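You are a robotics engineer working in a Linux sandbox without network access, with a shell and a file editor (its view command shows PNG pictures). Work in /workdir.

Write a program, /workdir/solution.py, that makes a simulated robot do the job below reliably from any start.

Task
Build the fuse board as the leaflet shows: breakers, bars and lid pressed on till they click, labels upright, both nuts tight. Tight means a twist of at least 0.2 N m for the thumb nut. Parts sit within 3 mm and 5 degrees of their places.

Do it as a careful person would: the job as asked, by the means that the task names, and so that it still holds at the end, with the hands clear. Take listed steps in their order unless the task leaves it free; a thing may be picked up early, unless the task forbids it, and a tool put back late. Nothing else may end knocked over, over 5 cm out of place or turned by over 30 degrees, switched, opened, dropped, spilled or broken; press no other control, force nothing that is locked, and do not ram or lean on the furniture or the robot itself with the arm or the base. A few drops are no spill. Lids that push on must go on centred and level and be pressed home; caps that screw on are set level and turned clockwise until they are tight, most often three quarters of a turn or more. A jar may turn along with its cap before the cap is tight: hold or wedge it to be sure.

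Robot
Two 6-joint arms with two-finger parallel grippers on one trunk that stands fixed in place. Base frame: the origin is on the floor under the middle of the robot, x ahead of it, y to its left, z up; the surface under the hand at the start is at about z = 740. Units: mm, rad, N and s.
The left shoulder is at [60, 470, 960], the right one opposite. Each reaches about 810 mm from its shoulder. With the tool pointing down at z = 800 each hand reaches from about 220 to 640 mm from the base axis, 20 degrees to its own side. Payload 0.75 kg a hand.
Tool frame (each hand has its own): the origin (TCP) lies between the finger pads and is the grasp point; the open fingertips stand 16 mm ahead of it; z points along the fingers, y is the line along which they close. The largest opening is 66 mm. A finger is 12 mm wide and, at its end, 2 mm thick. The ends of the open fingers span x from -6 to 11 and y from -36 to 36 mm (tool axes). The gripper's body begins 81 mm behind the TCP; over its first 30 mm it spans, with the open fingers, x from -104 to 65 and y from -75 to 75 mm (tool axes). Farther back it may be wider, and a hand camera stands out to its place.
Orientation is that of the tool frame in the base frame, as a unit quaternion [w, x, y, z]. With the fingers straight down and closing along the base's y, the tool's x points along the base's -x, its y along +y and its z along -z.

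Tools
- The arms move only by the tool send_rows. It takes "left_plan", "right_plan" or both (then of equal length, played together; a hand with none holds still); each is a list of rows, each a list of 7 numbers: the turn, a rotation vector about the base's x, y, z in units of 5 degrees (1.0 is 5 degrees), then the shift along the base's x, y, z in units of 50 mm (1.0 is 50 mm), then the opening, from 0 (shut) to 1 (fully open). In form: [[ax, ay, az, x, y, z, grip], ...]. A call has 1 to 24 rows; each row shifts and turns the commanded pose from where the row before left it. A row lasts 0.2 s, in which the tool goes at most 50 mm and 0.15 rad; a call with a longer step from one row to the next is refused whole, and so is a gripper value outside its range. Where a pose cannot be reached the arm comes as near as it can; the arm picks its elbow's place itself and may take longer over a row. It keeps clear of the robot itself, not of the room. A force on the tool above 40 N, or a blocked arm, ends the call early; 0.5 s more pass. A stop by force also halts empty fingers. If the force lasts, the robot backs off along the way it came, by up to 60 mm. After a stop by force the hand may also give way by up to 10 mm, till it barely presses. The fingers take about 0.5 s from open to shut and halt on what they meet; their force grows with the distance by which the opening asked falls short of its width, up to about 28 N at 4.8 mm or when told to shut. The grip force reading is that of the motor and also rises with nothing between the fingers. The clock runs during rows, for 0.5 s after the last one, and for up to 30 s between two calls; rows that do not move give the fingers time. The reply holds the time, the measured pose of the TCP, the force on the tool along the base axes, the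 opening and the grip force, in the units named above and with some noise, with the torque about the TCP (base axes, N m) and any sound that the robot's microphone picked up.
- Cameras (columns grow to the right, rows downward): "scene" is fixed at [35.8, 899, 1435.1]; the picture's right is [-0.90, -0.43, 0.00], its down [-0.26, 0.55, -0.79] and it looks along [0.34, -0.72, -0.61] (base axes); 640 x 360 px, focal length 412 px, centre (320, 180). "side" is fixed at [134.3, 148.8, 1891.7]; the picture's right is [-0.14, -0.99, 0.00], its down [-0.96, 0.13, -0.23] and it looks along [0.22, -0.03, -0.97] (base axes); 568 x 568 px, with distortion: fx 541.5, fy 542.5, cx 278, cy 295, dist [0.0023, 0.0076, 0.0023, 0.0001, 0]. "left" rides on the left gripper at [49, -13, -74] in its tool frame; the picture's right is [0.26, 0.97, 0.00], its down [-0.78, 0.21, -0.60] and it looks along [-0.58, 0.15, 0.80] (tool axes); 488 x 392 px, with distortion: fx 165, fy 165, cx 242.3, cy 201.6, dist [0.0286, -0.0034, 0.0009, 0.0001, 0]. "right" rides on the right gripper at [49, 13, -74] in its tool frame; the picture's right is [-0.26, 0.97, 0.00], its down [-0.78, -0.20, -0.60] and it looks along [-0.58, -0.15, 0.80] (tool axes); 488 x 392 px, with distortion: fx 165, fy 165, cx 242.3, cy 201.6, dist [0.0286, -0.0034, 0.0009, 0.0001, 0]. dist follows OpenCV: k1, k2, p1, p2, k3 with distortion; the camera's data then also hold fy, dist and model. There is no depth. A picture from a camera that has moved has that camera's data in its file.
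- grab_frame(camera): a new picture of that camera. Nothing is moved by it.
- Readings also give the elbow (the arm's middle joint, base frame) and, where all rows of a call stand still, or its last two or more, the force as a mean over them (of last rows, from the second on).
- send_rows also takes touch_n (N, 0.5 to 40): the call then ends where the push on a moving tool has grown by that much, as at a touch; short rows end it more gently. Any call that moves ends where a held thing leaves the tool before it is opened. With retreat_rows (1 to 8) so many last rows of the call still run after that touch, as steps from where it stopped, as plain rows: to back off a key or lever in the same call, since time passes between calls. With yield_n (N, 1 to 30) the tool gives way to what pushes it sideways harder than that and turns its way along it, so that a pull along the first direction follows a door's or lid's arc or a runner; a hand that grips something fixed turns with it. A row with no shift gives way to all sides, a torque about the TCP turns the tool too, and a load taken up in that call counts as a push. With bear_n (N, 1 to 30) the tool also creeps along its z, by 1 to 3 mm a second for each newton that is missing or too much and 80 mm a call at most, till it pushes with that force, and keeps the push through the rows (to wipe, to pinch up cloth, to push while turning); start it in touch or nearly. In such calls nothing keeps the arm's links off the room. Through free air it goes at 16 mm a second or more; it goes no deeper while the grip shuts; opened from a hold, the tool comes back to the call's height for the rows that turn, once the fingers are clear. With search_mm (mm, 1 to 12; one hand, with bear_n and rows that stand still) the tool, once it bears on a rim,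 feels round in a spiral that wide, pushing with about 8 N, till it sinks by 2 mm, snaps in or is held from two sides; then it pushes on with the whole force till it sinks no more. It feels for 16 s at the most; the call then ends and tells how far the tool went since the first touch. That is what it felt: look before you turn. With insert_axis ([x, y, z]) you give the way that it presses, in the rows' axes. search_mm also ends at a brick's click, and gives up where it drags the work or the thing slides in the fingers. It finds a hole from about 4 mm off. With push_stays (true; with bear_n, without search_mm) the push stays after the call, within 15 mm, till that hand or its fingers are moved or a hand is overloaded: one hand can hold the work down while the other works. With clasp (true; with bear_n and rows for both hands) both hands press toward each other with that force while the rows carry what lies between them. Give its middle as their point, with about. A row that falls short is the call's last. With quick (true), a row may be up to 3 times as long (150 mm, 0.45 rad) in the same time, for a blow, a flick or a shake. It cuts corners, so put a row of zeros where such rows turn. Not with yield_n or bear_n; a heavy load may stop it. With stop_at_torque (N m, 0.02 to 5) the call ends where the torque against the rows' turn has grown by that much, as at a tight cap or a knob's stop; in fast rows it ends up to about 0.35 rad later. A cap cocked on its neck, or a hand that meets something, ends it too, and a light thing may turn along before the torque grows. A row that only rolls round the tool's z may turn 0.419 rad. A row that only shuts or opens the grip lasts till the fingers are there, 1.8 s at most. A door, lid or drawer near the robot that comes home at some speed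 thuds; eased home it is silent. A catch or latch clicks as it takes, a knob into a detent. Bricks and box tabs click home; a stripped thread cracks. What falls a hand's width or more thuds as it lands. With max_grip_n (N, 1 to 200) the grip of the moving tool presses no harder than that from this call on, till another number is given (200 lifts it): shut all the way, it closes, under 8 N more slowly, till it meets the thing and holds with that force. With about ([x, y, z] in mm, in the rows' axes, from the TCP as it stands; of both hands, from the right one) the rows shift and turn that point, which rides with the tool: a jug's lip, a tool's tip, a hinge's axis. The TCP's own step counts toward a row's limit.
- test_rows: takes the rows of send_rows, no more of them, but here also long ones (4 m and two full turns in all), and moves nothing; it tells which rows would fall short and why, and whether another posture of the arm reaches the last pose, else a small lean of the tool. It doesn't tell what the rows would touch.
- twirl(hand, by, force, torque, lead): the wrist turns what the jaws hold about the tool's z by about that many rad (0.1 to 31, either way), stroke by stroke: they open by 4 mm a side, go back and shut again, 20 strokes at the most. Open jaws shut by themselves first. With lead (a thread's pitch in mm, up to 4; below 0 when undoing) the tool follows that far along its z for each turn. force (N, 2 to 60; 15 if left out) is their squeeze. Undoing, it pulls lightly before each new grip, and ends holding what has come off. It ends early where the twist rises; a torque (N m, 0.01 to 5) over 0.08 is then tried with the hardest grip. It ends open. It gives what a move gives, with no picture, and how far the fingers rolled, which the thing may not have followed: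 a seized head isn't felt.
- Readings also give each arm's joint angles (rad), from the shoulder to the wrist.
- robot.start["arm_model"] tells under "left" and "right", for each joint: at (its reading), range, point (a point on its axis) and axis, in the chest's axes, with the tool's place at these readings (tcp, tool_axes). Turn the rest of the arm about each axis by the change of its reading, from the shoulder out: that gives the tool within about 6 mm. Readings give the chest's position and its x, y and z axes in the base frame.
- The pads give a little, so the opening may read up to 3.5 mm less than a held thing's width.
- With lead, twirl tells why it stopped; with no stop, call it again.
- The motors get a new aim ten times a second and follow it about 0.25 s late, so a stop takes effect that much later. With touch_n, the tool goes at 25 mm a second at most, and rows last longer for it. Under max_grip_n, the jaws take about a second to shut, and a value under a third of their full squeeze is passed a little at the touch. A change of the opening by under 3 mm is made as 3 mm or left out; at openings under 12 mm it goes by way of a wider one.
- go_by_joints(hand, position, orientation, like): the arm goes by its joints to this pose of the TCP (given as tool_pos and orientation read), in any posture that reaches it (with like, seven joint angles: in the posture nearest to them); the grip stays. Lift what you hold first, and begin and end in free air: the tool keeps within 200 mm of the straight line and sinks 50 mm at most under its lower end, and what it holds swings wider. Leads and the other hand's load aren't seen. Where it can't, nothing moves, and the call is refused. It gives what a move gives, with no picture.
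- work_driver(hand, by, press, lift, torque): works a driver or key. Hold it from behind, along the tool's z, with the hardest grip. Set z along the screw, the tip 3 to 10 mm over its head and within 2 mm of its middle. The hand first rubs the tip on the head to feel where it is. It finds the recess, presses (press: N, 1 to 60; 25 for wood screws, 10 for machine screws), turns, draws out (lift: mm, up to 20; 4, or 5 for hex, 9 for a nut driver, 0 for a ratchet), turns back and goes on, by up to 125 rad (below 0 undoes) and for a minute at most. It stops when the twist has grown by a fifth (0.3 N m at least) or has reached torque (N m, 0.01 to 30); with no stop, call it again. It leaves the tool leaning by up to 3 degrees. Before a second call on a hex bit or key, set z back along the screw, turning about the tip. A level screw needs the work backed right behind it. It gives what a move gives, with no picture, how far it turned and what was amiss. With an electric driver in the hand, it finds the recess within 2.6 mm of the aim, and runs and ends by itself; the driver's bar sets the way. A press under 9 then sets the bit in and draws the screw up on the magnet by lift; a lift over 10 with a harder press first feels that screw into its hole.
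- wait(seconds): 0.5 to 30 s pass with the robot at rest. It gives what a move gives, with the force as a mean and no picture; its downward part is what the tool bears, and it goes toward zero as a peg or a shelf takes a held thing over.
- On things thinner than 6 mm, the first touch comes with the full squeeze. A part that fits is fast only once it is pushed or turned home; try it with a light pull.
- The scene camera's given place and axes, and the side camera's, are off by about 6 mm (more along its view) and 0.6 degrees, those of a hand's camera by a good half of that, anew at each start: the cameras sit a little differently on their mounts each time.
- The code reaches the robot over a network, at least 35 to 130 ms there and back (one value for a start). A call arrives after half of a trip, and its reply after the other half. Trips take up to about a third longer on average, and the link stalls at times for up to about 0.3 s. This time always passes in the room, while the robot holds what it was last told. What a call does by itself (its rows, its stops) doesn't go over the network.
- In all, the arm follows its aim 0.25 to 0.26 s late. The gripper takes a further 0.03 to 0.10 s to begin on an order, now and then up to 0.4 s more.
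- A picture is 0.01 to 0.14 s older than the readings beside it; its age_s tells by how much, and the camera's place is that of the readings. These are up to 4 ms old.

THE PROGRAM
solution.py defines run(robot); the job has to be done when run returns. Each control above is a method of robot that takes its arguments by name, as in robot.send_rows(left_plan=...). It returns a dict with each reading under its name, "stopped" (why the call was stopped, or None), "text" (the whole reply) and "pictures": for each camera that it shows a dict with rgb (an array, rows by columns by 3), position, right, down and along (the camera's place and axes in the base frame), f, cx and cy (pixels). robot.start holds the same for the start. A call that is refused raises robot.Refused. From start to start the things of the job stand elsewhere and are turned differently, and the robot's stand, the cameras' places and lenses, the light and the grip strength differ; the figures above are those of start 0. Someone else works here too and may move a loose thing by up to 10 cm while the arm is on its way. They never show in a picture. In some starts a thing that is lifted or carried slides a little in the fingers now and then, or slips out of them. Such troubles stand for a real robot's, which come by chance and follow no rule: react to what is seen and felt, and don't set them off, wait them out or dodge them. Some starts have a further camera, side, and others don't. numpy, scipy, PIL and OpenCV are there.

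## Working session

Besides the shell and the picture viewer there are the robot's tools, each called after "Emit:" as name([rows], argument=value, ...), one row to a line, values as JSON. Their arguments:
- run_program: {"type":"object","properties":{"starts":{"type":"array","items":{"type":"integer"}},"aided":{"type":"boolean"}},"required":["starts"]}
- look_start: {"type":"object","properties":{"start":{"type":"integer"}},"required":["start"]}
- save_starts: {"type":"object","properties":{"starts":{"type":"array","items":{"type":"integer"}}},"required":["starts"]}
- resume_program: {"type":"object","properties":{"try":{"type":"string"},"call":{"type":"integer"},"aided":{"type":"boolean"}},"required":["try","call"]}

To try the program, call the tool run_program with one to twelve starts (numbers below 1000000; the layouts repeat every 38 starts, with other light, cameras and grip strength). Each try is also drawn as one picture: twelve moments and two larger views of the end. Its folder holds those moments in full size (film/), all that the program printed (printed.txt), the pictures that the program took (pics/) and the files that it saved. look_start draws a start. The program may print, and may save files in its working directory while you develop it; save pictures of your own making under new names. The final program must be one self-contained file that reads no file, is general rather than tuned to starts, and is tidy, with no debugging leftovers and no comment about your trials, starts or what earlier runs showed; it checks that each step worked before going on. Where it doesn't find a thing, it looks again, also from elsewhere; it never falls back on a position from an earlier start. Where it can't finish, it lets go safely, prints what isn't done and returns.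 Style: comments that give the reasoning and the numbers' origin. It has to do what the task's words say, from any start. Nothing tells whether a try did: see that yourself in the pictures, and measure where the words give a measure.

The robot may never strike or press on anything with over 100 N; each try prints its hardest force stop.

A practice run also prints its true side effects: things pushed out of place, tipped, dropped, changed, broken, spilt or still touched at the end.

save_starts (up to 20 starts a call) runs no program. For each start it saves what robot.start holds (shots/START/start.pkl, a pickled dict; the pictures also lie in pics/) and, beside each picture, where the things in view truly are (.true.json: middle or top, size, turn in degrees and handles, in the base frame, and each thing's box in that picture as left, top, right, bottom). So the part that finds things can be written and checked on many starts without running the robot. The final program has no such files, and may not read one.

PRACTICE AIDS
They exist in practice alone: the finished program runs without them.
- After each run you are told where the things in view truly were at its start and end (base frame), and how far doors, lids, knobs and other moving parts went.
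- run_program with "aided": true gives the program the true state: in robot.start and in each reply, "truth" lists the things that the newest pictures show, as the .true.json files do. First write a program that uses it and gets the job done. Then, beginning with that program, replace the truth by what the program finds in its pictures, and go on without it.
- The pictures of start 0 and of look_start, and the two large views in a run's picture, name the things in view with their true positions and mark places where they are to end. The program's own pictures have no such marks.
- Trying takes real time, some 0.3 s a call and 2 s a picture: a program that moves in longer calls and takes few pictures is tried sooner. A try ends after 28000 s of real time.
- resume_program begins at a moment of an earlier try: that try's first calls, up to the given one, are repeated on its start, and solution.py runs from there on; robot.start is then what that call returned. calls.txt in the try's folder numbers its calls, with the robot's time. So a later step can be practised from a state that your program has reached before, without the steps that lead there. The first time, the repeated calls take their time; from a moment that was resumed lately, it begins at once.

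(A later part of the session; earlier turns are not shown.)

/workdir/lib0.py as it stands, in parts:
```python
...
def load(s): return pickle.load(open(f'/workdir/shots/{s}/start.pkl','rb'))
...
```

View /workdir/runs/003_start0/film.png

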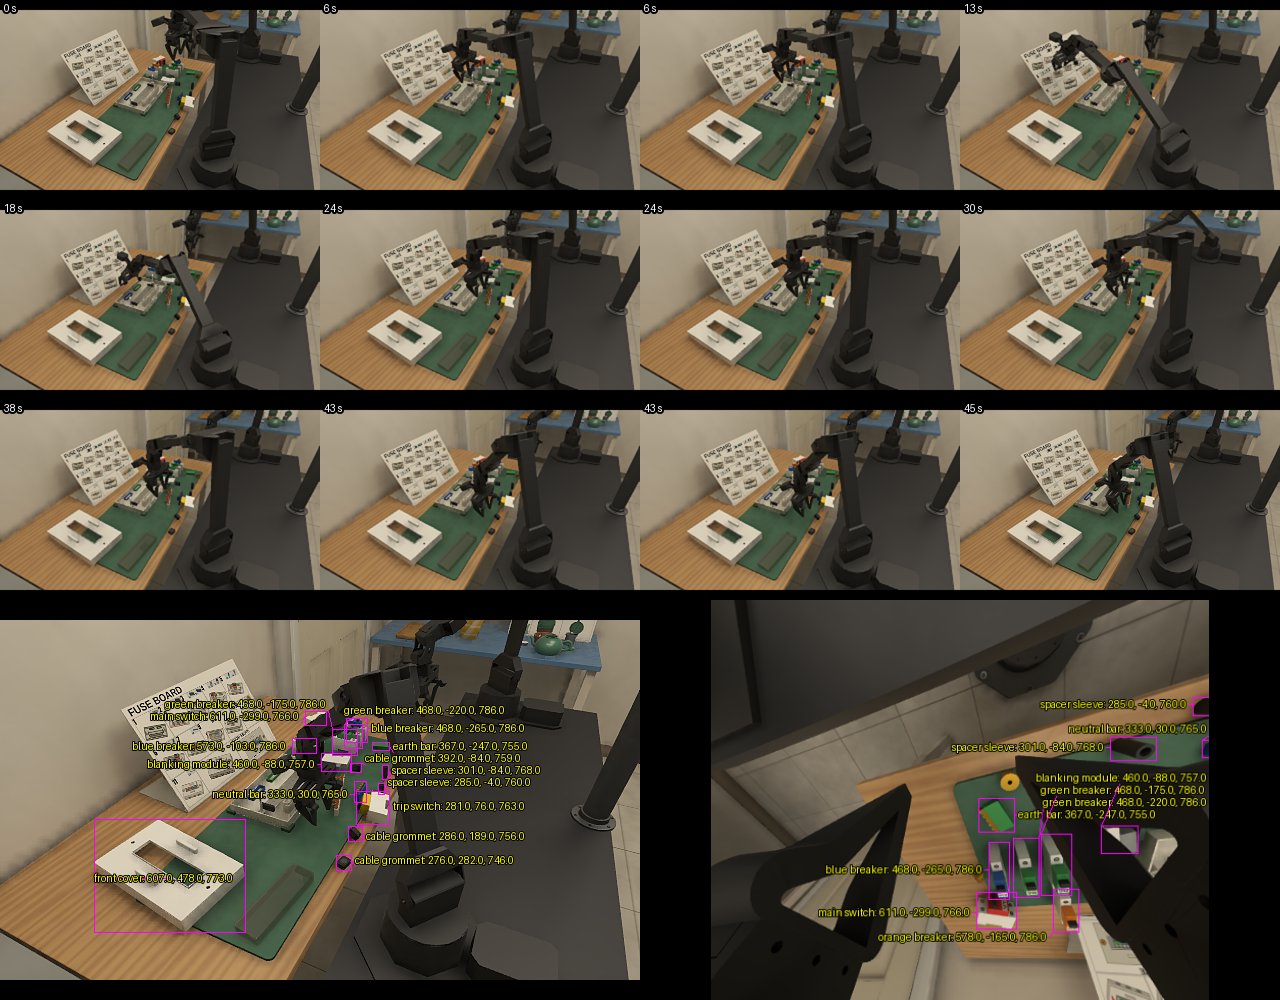

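```bash
cd /workdir; python3 -c "
import cv2,numpy as np
def L(n): return cv2.imread(f'runs/003_start0/pics/{n}.png')[::-1,::-1]
a=[L(n) for n in ['012_left','014_left','016_left','019_left','021_left','027_right']]
cv2.imwrite('v/a.png',np.vstack([np.hstack(a[:3]),np.hstack(a[3:])]))
a=[L(n) for n in ['042_left','044_left','047_left','049_left']]
cv2.imwrite('v/b.png',cv2.resize(np.vstack([np.hstack(a[:2]),np.hstack(a[2:])]),None,fx=1.6,fy=1.6,interpolation=cv2.INTER_CUBIC))
"
```

```text
(no output)
```

View /workdir/v/a.png

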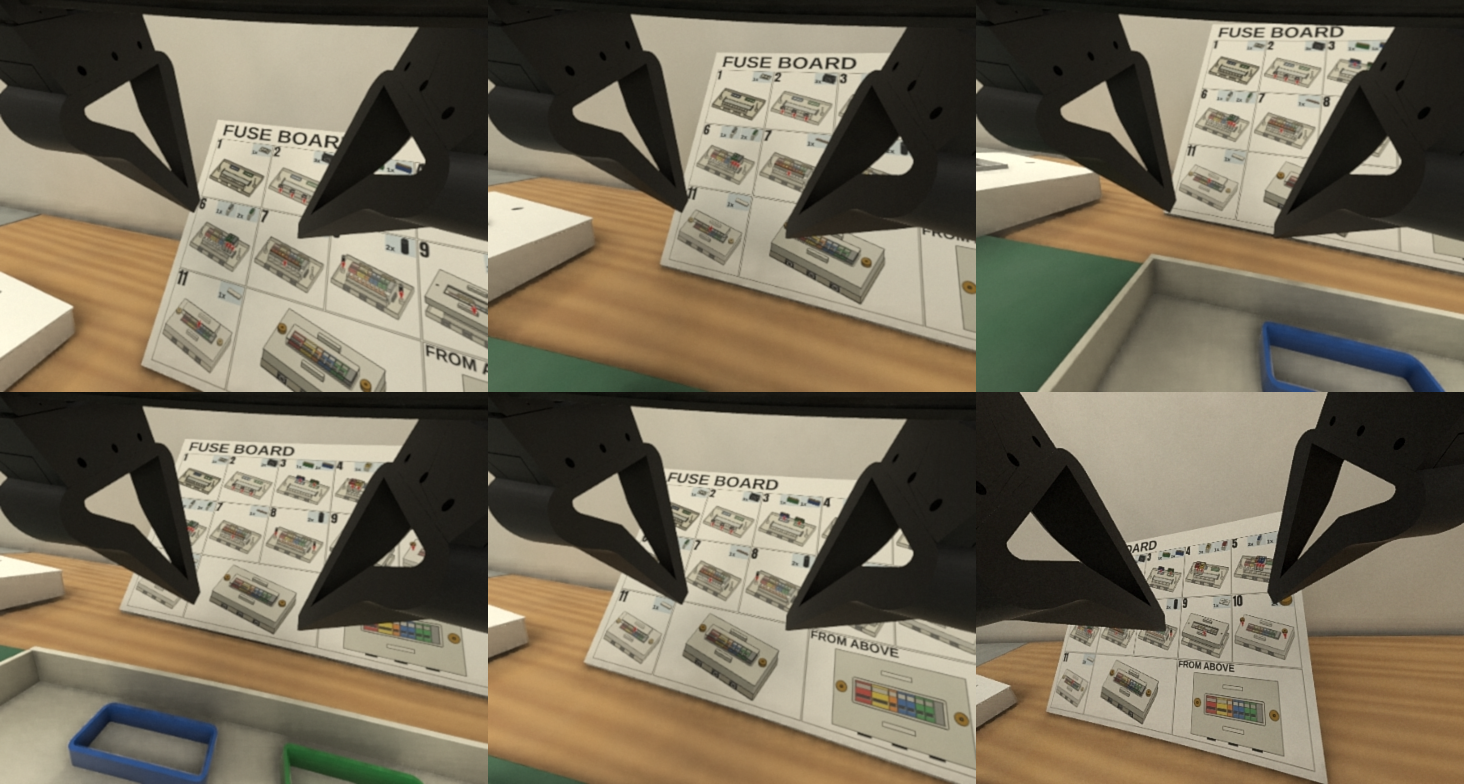

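View /workdir/v/b.png

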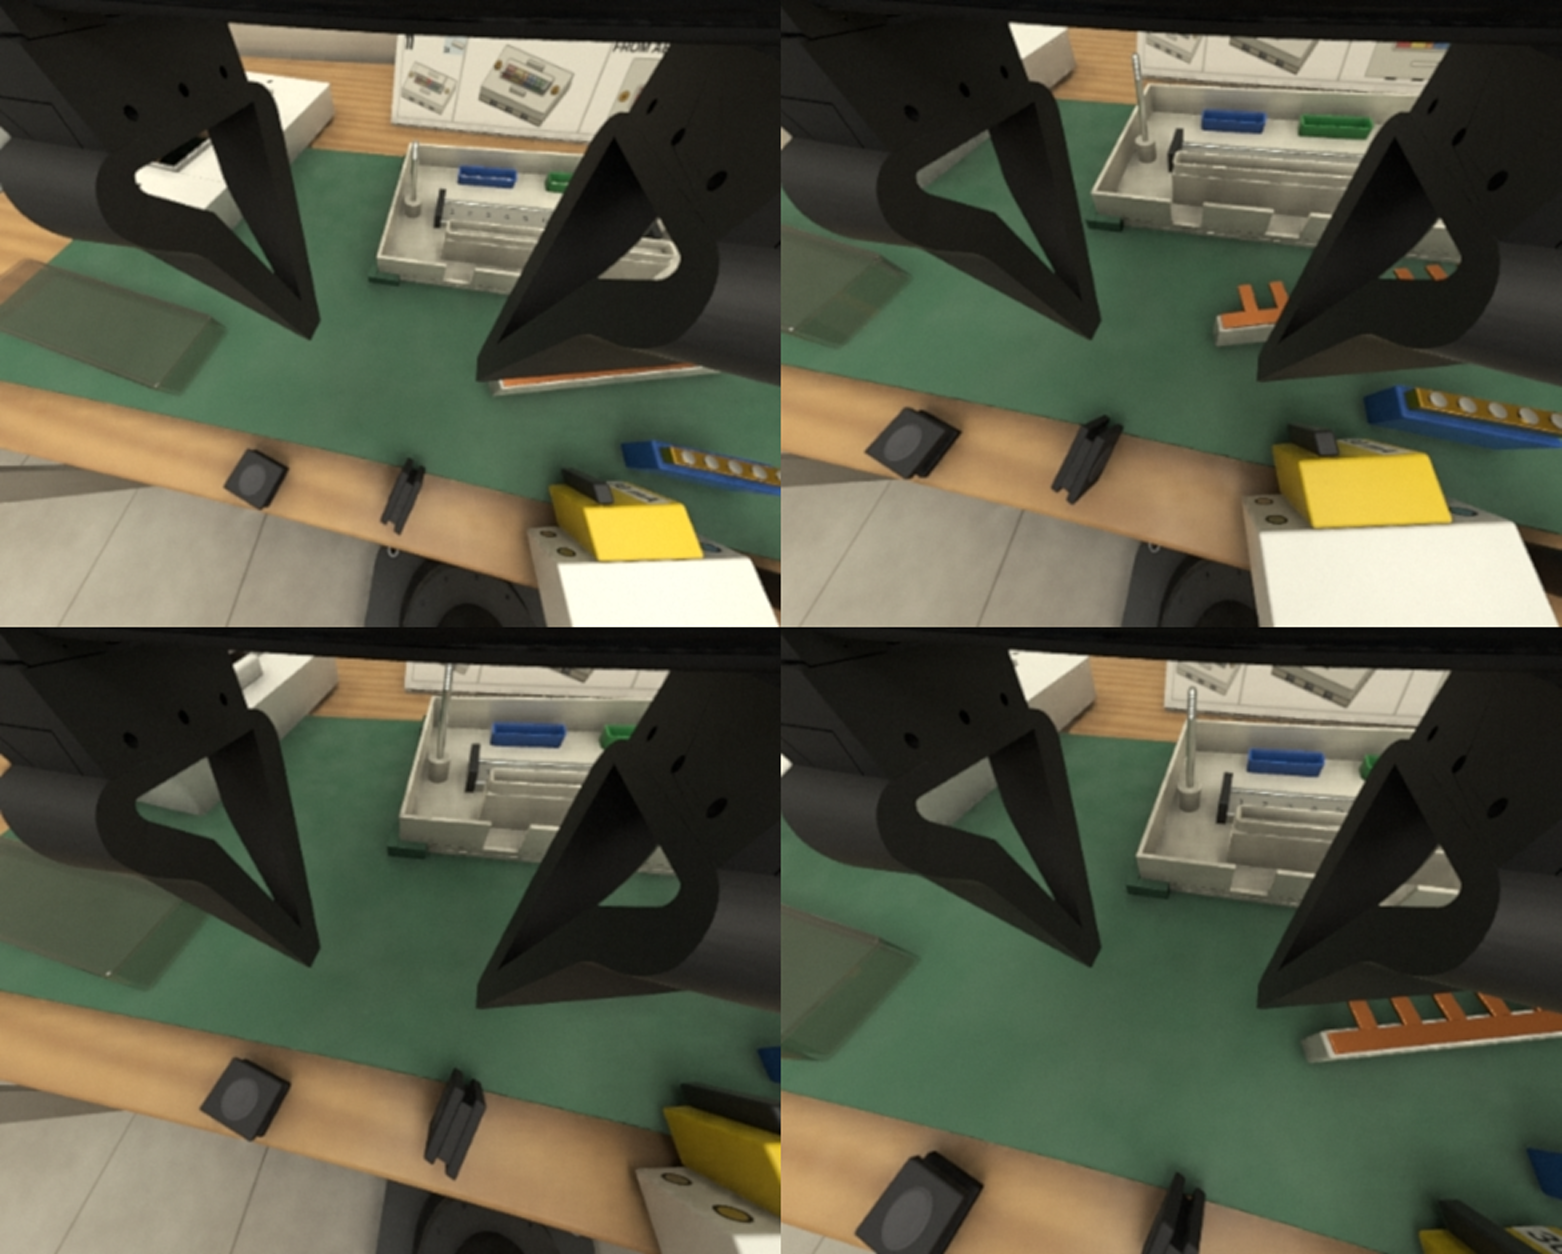

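```bash
mkdir -p /workdir/dev && cd /workdir/dev; cat > k0.py <<'E'
import numpy as np, pickle, time
from scipy.spatial.transform import Rotation as Rot
def rot(v): return Rot.from_rotvec(v).as_matrix()
def logR(R): return Rot.from_matrix(R).as_rotvec()
def q2R(q): return Rot.from_quat([q[1],q[2],q[3],q[0]]).as_matrix()
def Rx(a): return rot([a,0,0])
def Ry(a): return rot([0,a,0])
def Rz(a): return rot([0,0,a])
def T_(R,p):
    T=np.eye(4);T[:3,:3]=R;T[:3,3]=p;return T
UP=np.hypot(300,60);BEND=np.arctan2(60,300);FORE=300.;HAND=199.7
SG={'left':-1,'right':1}
def SH(h): return np.array([60,-470*SG[h],960.])
TOOL=np.array([[0,0,1.],[0,1,0],[-1,0,0]])  # tool axes in the last link's (x forward)
def fk(h,q,full=False):
    s=SG[h];R1=Rz(s*q[0]);R2=R1@Ry(q[1]);E=SH(h)+R2@[60,0,300]
    R3=R2@Ry(q[2]-np.pi/2);W=E+R3@[FORE,0,0];R4=R3@Rx(s*q[3]);R5=R4@Ry(q[4]);R6=R5@Rx(s*q[5])
    T=T_(R6@TOOL,W+R6@[HAND,0,0])
    if not full: return T
    ax=np.array([[0,0,s],R1[:,1],R1[:,1],s*R3[:,0],R4[:,1],s*R5[:,0]]);pt=np.array([SH(h),SH(h),E,W,W,W])
    return T,ax,pt
def jac(h,q):
    T,ax,pt=fk(h,q,True); return np.vstack([np.cross(ax,T[:3,3]-pt).T,ax.T])
def ik(h,T):
    s=SG[h];R6=T[:3,:3]@TOOL.T;W=T[:3,3]-HAND*R6[:,0]-SH(h)
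    d=np.linalg.norm(W)
    if d>604: return None
    yaw=np.arctan2(W[1],W[0]);el=np.arctan2(W[2],np.hypot(W[0],W[1]))
    a=np.arccos((UP**2+d*d-FORE**2)/(2*UP*d));b=np.arccos((FORE**2+d*d-UP**2)/(2*FORE*d))
    q2=np.pi/2-el-a-BEND;p=b-el;q3=p+np.pi/2-q2
    M=(Rz(yaw)@Ry(p)).T@R6
    q5=np.arccos(np.clip(M[0,0],-1,1));q4=np.arctan2(M[1,0],-M[2,0]);q6=np.arctan2(M[0,1],M[0,2])
    return np.array([s*yaw,q2,q3,s*q4,q5,s*q6])
def q6(r,h): return np.delete(np.array(r[h+'_joint angles']),2)
def Tr(r,h): return T_(q2R(r[h+'_orientation']),r[h+'_tool_pos'])
DOWN=np.diag([-1.,1,-1])
def ori(yaw=0,tilt=0,roll=0):
    "yaw about z; tilt>0: fingers point forward; roll about the horizontal forward axis"
    return Rz(np.radians(yaw))@Rx(np.radians(roll))@Ry(-np.radians(tilt))@DOWN
class Dev:
    def __init__(s,robot):
        s.robot=robot;s.r=robot.start;s.log=[('start',None,robot.start)]
        s.cmd={h:Tr(s.r,h) for h in SG};s.g={h:1. for h in SG}
    def rows(s,h,Ts,g=None,hold=0,**kw):
        if g is not None: s.g[h]=g
        rows=[];T0=s.cmd[h]
        for T in Ts:
            rows.append(list(np.degrees(logR(T[:3,:3]@T0[:3,:3].T))/5)+list((T[:3,3]-T0[:3,3])/50)+[s.g[h]]);T0=T
        rows+=[[0]*6+[s.g[h]]]*hold
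        for i in range(0,len(rows),24): s.r=s.robot.send_rows(**{h+'_plan':rows[i:i+24]},**kw)
        s.cmd[h]=T0;s.log.append(('move',{k:v.copy() for k,v in s.cmd.items()},s.r));return s.r
    def move(s,h,p,R,g=None,hold=2,step=35,**kw):
        T0=s.cmd[h];T1=T_(R,p);dp=T1[:3,3]-T0[:3,3];dr=logR(R@T0[:3,:3].T)
        n=int(max(1,np.ceil(np.linalg.norm(dp)/step),np.ceil(np.linalg.norm(dr)/.12)))
        Ts=[T_(rot(dr*k/n)@T0[:3,:3],T0[:3,3]+dp*k/n) for k in range(1,n+1)]
        for T in Ts:
            q=ik(h,T)
            if q is None or abs(q[5])>3 or q[4]>2.15 or q[4]<.15: print('unreachable',h,p,q);return None
        return s.rows(h,Ts,g,hold,**kw)
    def grab(s,c):
        g=s.robot.grab_frame(camera=c);s.log.append(('pic',c,dict(s.r,pictures=g['pictures'],truth=g.get('truth'))));return g['pictures'][c]
    def save(s): pickle.dump(s.log,open('log.pkl','wb'))
E
cd /workdir; python3 -c "
import sys;sys.path.insert(0,'dev')
from k0 import *;from lib0 import load
for s in range(6):
  r=load(s)
  for h in SG:
    q=np.delete(r['arm_model'][h]['at'],2);T=fk(h,q);Tt=Tr(r,h)
    print((np.linalg.inv(T)@Tt)[:3,3].round(2),np.degrees(logR(T[:3,:3].T@Tt[:3,:3])).round(2),(ik(h,T)-q).round(4), (np.linalg.inv(Tt)@np.r_[r['pictures'][h]['position'],1]).round(1), r['chest position'])
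"
cat > solution.py <<'E'
import sys;sys.path.insert(0,'/workdir/dev')
from k0 import *
def run(robot):
    d=Dev(robot)
    def V(h,p,*o,g=None):
        if d.move(h,p,ori(*o),g=g) is not None: d.grab(h)
    d.move('right',[350,-330,1000],ori(10))
    L=[([420,250,1000],0,0),([450,150,950],0,0),([480,150,880],0,0),([520,120,870],-20,15),([540,60,860],-40,25),([540,20,860],-45,35),([470,20,860],-45,20),
       ([430,100,830],0,0),([430,160,820],20,0),([430,40,820],-20,10),([500,100,840],-90,10),([520,160,850],-90,0),([580,130,830],-30,25),([590,170,830],-10,25),([500,200,870],-120,0),
       ([540,260,870],-90,0),([560,330,860],-60,0),([560,420,860],0,0),([640,430,850],0,20),([600,520,850],40,0),([520,450,850],30,0),([420,450,850],0,0),([360,450,800],0,0),([360,380,800],60,0),
       ([330,250,800],0,0),([300,240,800],90,0),([380,120,810],0,0),([380,60,820],-60,0),([330,80,840],-120,0)]
    for i,(p,y,t) in enumerate(L): V('left',p,y,t,g=1 if i%4 else 0)
    d.grab('side');d.grab('scene')
    d.move('left',[350,330,1000],ori(-10))
    for h,x in (('left',0),):
        for p,y,t in [([720,180,960],-20,65),([720,170,900],-20,65),([700,80,930],-30,68),([690,80,880],-30,65)]: V(h,p,y,t,g=0)
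    d.move('left',[350,330,1000],ori(-10))
    L=[([400,-200,1000],0,0),([450,-200,900],0,0),([460,-220,870],40,0),([500,-200,870],90,0),([570,-140,870],40,15),([600,-290,830],0,10),([600,-300,830],70,0),([520,-330,830],100,0),([380,-260,810],0,0),([350,-240,800],60,0),([340,-100,830],0,0),([420,-90,820],30,0),([440,-20,850],60,10),([520,-10,880],50,30),([340,0,830],70,0)]
    for i,(p,y,t) in enumerate(L): V('right',p,y,t,g=1 if i%4 else 0)
    d.move('right',[400,-200,950],ori(0))
    for p,y,t in [([700,-90,960],25,68),([690,-80,900],25,68),([660,-20,900],35,68)]: V('right',p,y,t,g=0)
    d.move('right',[350,-330,1000],ori(10))
    d.grab('side');d.grab('scene')
    d.save()
E
```

```text
[ 0.24  0.32 -0.01] [ 0.01 -0.08 -0.07] [-0. -0.  0. -0. -0.  0.] [ 48.9 -12.2 -74.9   1. ] [-0.1, 0.1, 960.0]
[ 0.34 -0.3   0.  ] [-0.07 -0.03  0.05] [ 0. -0.  0. -0. -0.  0.] [ 49.5  13.1 -74.1   1. ] [-0.1, 0.1, 960.0]
[ 0.02  0.45 -0.01] [ 0.08  0.03 -0.03] [ 0. -0.  0.  0. -0.  0.] [ 49.5 -13.3 -74.8   1. ] [-0.0, 0.0, 960.0]
[ 0.17 -0.42 -0.15] [-0.   -0.02  0.08] [ 0.  0. -0. -0.  0.  0.] [ 48.6  12.2 -73.9   1. ] [-0.0, 0.0, 960.0]
[ 0.19  0.29 -0.26] [ 0.05 -0.04 -0.04] [ 0.  0. -0.  0.  0.  0.] [ 48.1 -13.1 -74.8   1. ] [-0.0, -0.0, 959.9]
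[ 0.2  -0.12  0.12] [-0.02 -0.12  0.08] [ 0.  0. -0. -0.  0.  0.] [ 47.8  13.2 -74.3   1. ] [-0.0, -0.0, 959.9]
[ 0.21  0.16 -0.32] [-0.03  0.02 -0.06] [-0.  0. -0. -0.  0.  0.] [ 48.5 -13.2 -74.4   1. ] [0.0, 0.1, 959.9]
[ 0.   -0.39 -0.22] [-0.09 -0.01  0.03] [-0. -0.  0. -0.  0. -0.] [ 48.   12.9 -74.    1. ] [0.0, 0.1, 959.9]
[ 0.1   0.54 -0.15] [-0.02 -0.13 -0.05] [ 0. -0.  0. -0. -0.  0.] [ 48.9 -12.9 -74.5   1. ] [-0.2, -0.1, 960.0]
[ 0.24 -0.29 -0.1 ] [-0.09 -0.03  0.06] [ 0.  0.  0. -0. -0. -0.] [ 49.1  12.8 -74.1   1. ] [-0.2, -0.1, 960.0]
[ 0.14  0.6  -0.15] [ 0.05  0.03 -0.02] [ 0.  0. -0. -0.  0.  0.] [ 49.  -12.6 -74.5   1. ] [-0.1, 0.1, 960.0]
[-0.05 -0.26 -0.13] [-0.12 -0.05 -0.05] [ 0.  0. -0.  0.  0.  0.] [ 49.5  13.2 -73.9   1. ] [-0.1, 0.1, 960.0]
```

Emit:
run_program(starts=[0])

```text
start 0: the program ran to its end; ended at 134 s after 101 calls; force stops 0; side effects: none; picture: runs/004_start0/film.png
truly, at the start (base frame, mm): cable grommet middle [286.0, 189.0, 756.0], turned 162.0 degrees; cable grommet middle [276.0, 282.0, 746.0], turned 77.0 degrees; cable grommet middle [392.0, -84.0, 759.0], turned -167.0 degrees; spacer sleeve middle [301.0, -84.0, 768.0], turned 64.0 degrees; spacer sleeve middle [285.0, -4.0, 760.0], turned 105.0 degrees; front cover middle [607.0, 478.0, 773.0], turned -8.0 degrees; neutral bar middle [333.0, 30.0, 765.0], turned -90.0 degrees; earth bar middle [367.0, -247.0, 755.0], turned 18.0 degrees; main switch middle [611.0, -299.0, 766.0], turned -118.0 degrees; trip switch middle [281.0, 76.0, 763.0], turned 180.0 degrees; orange breaker middle [578.0, -165.0, 786.0], turned -90.0 degrees; blue breaker middle [468.0, -265.0, 786.0], turned -90.0 degrees; blue breaker middle [578.0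, -105.0, 786.0], turned -90.0 degrees; green breaker middle [468.0, -220.0, 786.0], turned -90.0 degrees; green breaker middle [468.0, -175.0, 786.0], turned -90.0 degrees; blanking module middle [460.0, -88.0, 757.0], turned 96.0 degrees
truly, at the end (base frame, mm): cable grommet middle [286.0, 189.0, 756.0], turned 162.0 degrees; cable grommet middle [276.0, 282.0, 746.0], turned 77.0 degrees; cable grommet middle [392.0, -84.0, 759.0], turned -167.0 degrees; spacer sleeve middle [301.0, -84.0, 768.0], turned 64.0 degrees; spacer sleeve middle [285.0, -4.0, 760.0], turned 105.0 degrees; front cover middle [607.0, 478.0, 773.0], turned -8.0 degrees; neutral bar middle [333.0, 30.0, 765.0], turned -90.0 degrees; earth bar middle [367.0, -247.0, 755.0], turned 18.0 degrees; main switch middle [611.0, -299.0, 766.0], turned -118.0 degrees; trip switch middle [281.0, 76.0, 763.0], turned 180.0 degrees; orange breaker middle [588.0, -203.0, 757.0], turned 84.0 degrees; blue breaker middle [468.0, -265.0, 786.0], turned -90.0 degrees; blue breaker middle [578.0, -105.0, 786.0], turned -90.0 degrees; green breaker middle [468.0, -220.0, 786.0], turned -90.0 degrees; green breaker middle [468.0, -175.0, 786.0], turned -90.0 degrees; blanking module middle [460.0, -88.0, 757.0], turned 96.0 degrees
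unreachable left [720, 170, 900] [ 0.44408656  0.82688796  1.10007132 -0.81213491  0.11875997  0.84886205]
unreachable left [700, 80, 930] [ 0.4666884   0.80962658  1.06225163 -0.50046282  0.14019749  0.52754114]
unreachable left [690, 80, 880] [ 0.46873602  0.81836523  1.08106824 -0.56612285  0.12871291  0.59455485]
unreachable right [690, -80, 900] [ 0.59340892  0.94924587  1.00092321 -1.51001273  0.14582537  1.56862352]
unreachable right [660, -20, 900] [ 0.59739477  0.90331394  0.95048251 -0.75022955  0.14012369  0.78397733]
```

```bash
cd /workdir; cat > dev/vw.py <<'E'
import pickle,cv2,numpy as np
def pics(run):
    L=pickle.load(open(f'/workdir/runs/{run}/log.pkl','rb'))
    return [(c,r) for k,c,r in L if k=='pic']
def sheet(ims,out,cols=4,scale=1,labels=None):
    ims=[cv2.resize(np.ascontiguousarray(i),None,fx=scale,fy=scale,interpolation=cv2.INTER_CUBIC) for i in ims]
    H=max(i.shape[0] for i in ims);W=max(i.shape[1] for i in ims)
    S=np.zeros((H*((len(ims)+cols-1)//cols),W*cols,3),np.uint8)
    for k,i in enumerate(ims):
        if labels is not None: cv2.putText(i,str(labels[k]),(5,22),0,.7,(255,255,0),2)
        S[k//cols*H:k//cols*H+i.shape[0],k%cols*W:k%cols*W+i.shape[1]]=i
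    cv2.imwrite('/workdir/v/'+out+'.png',S[:,:,::-1])
E
python3 -c "
import sys;sys.path.insert(0,'dev')
from vw import *
P=pics('004_start0');print(len(P))
I=[r['pictures'][c]['rgb'][::-1,::-1] if c in('left','right') else r['pictures'][c]['rgb'][:392,:488] for c,r in P]
for k in range(0,len(I),12): sheet(I[k:k+12],f'c{k//12}',labels=range(k,k+12))
"
```

```text
50
```

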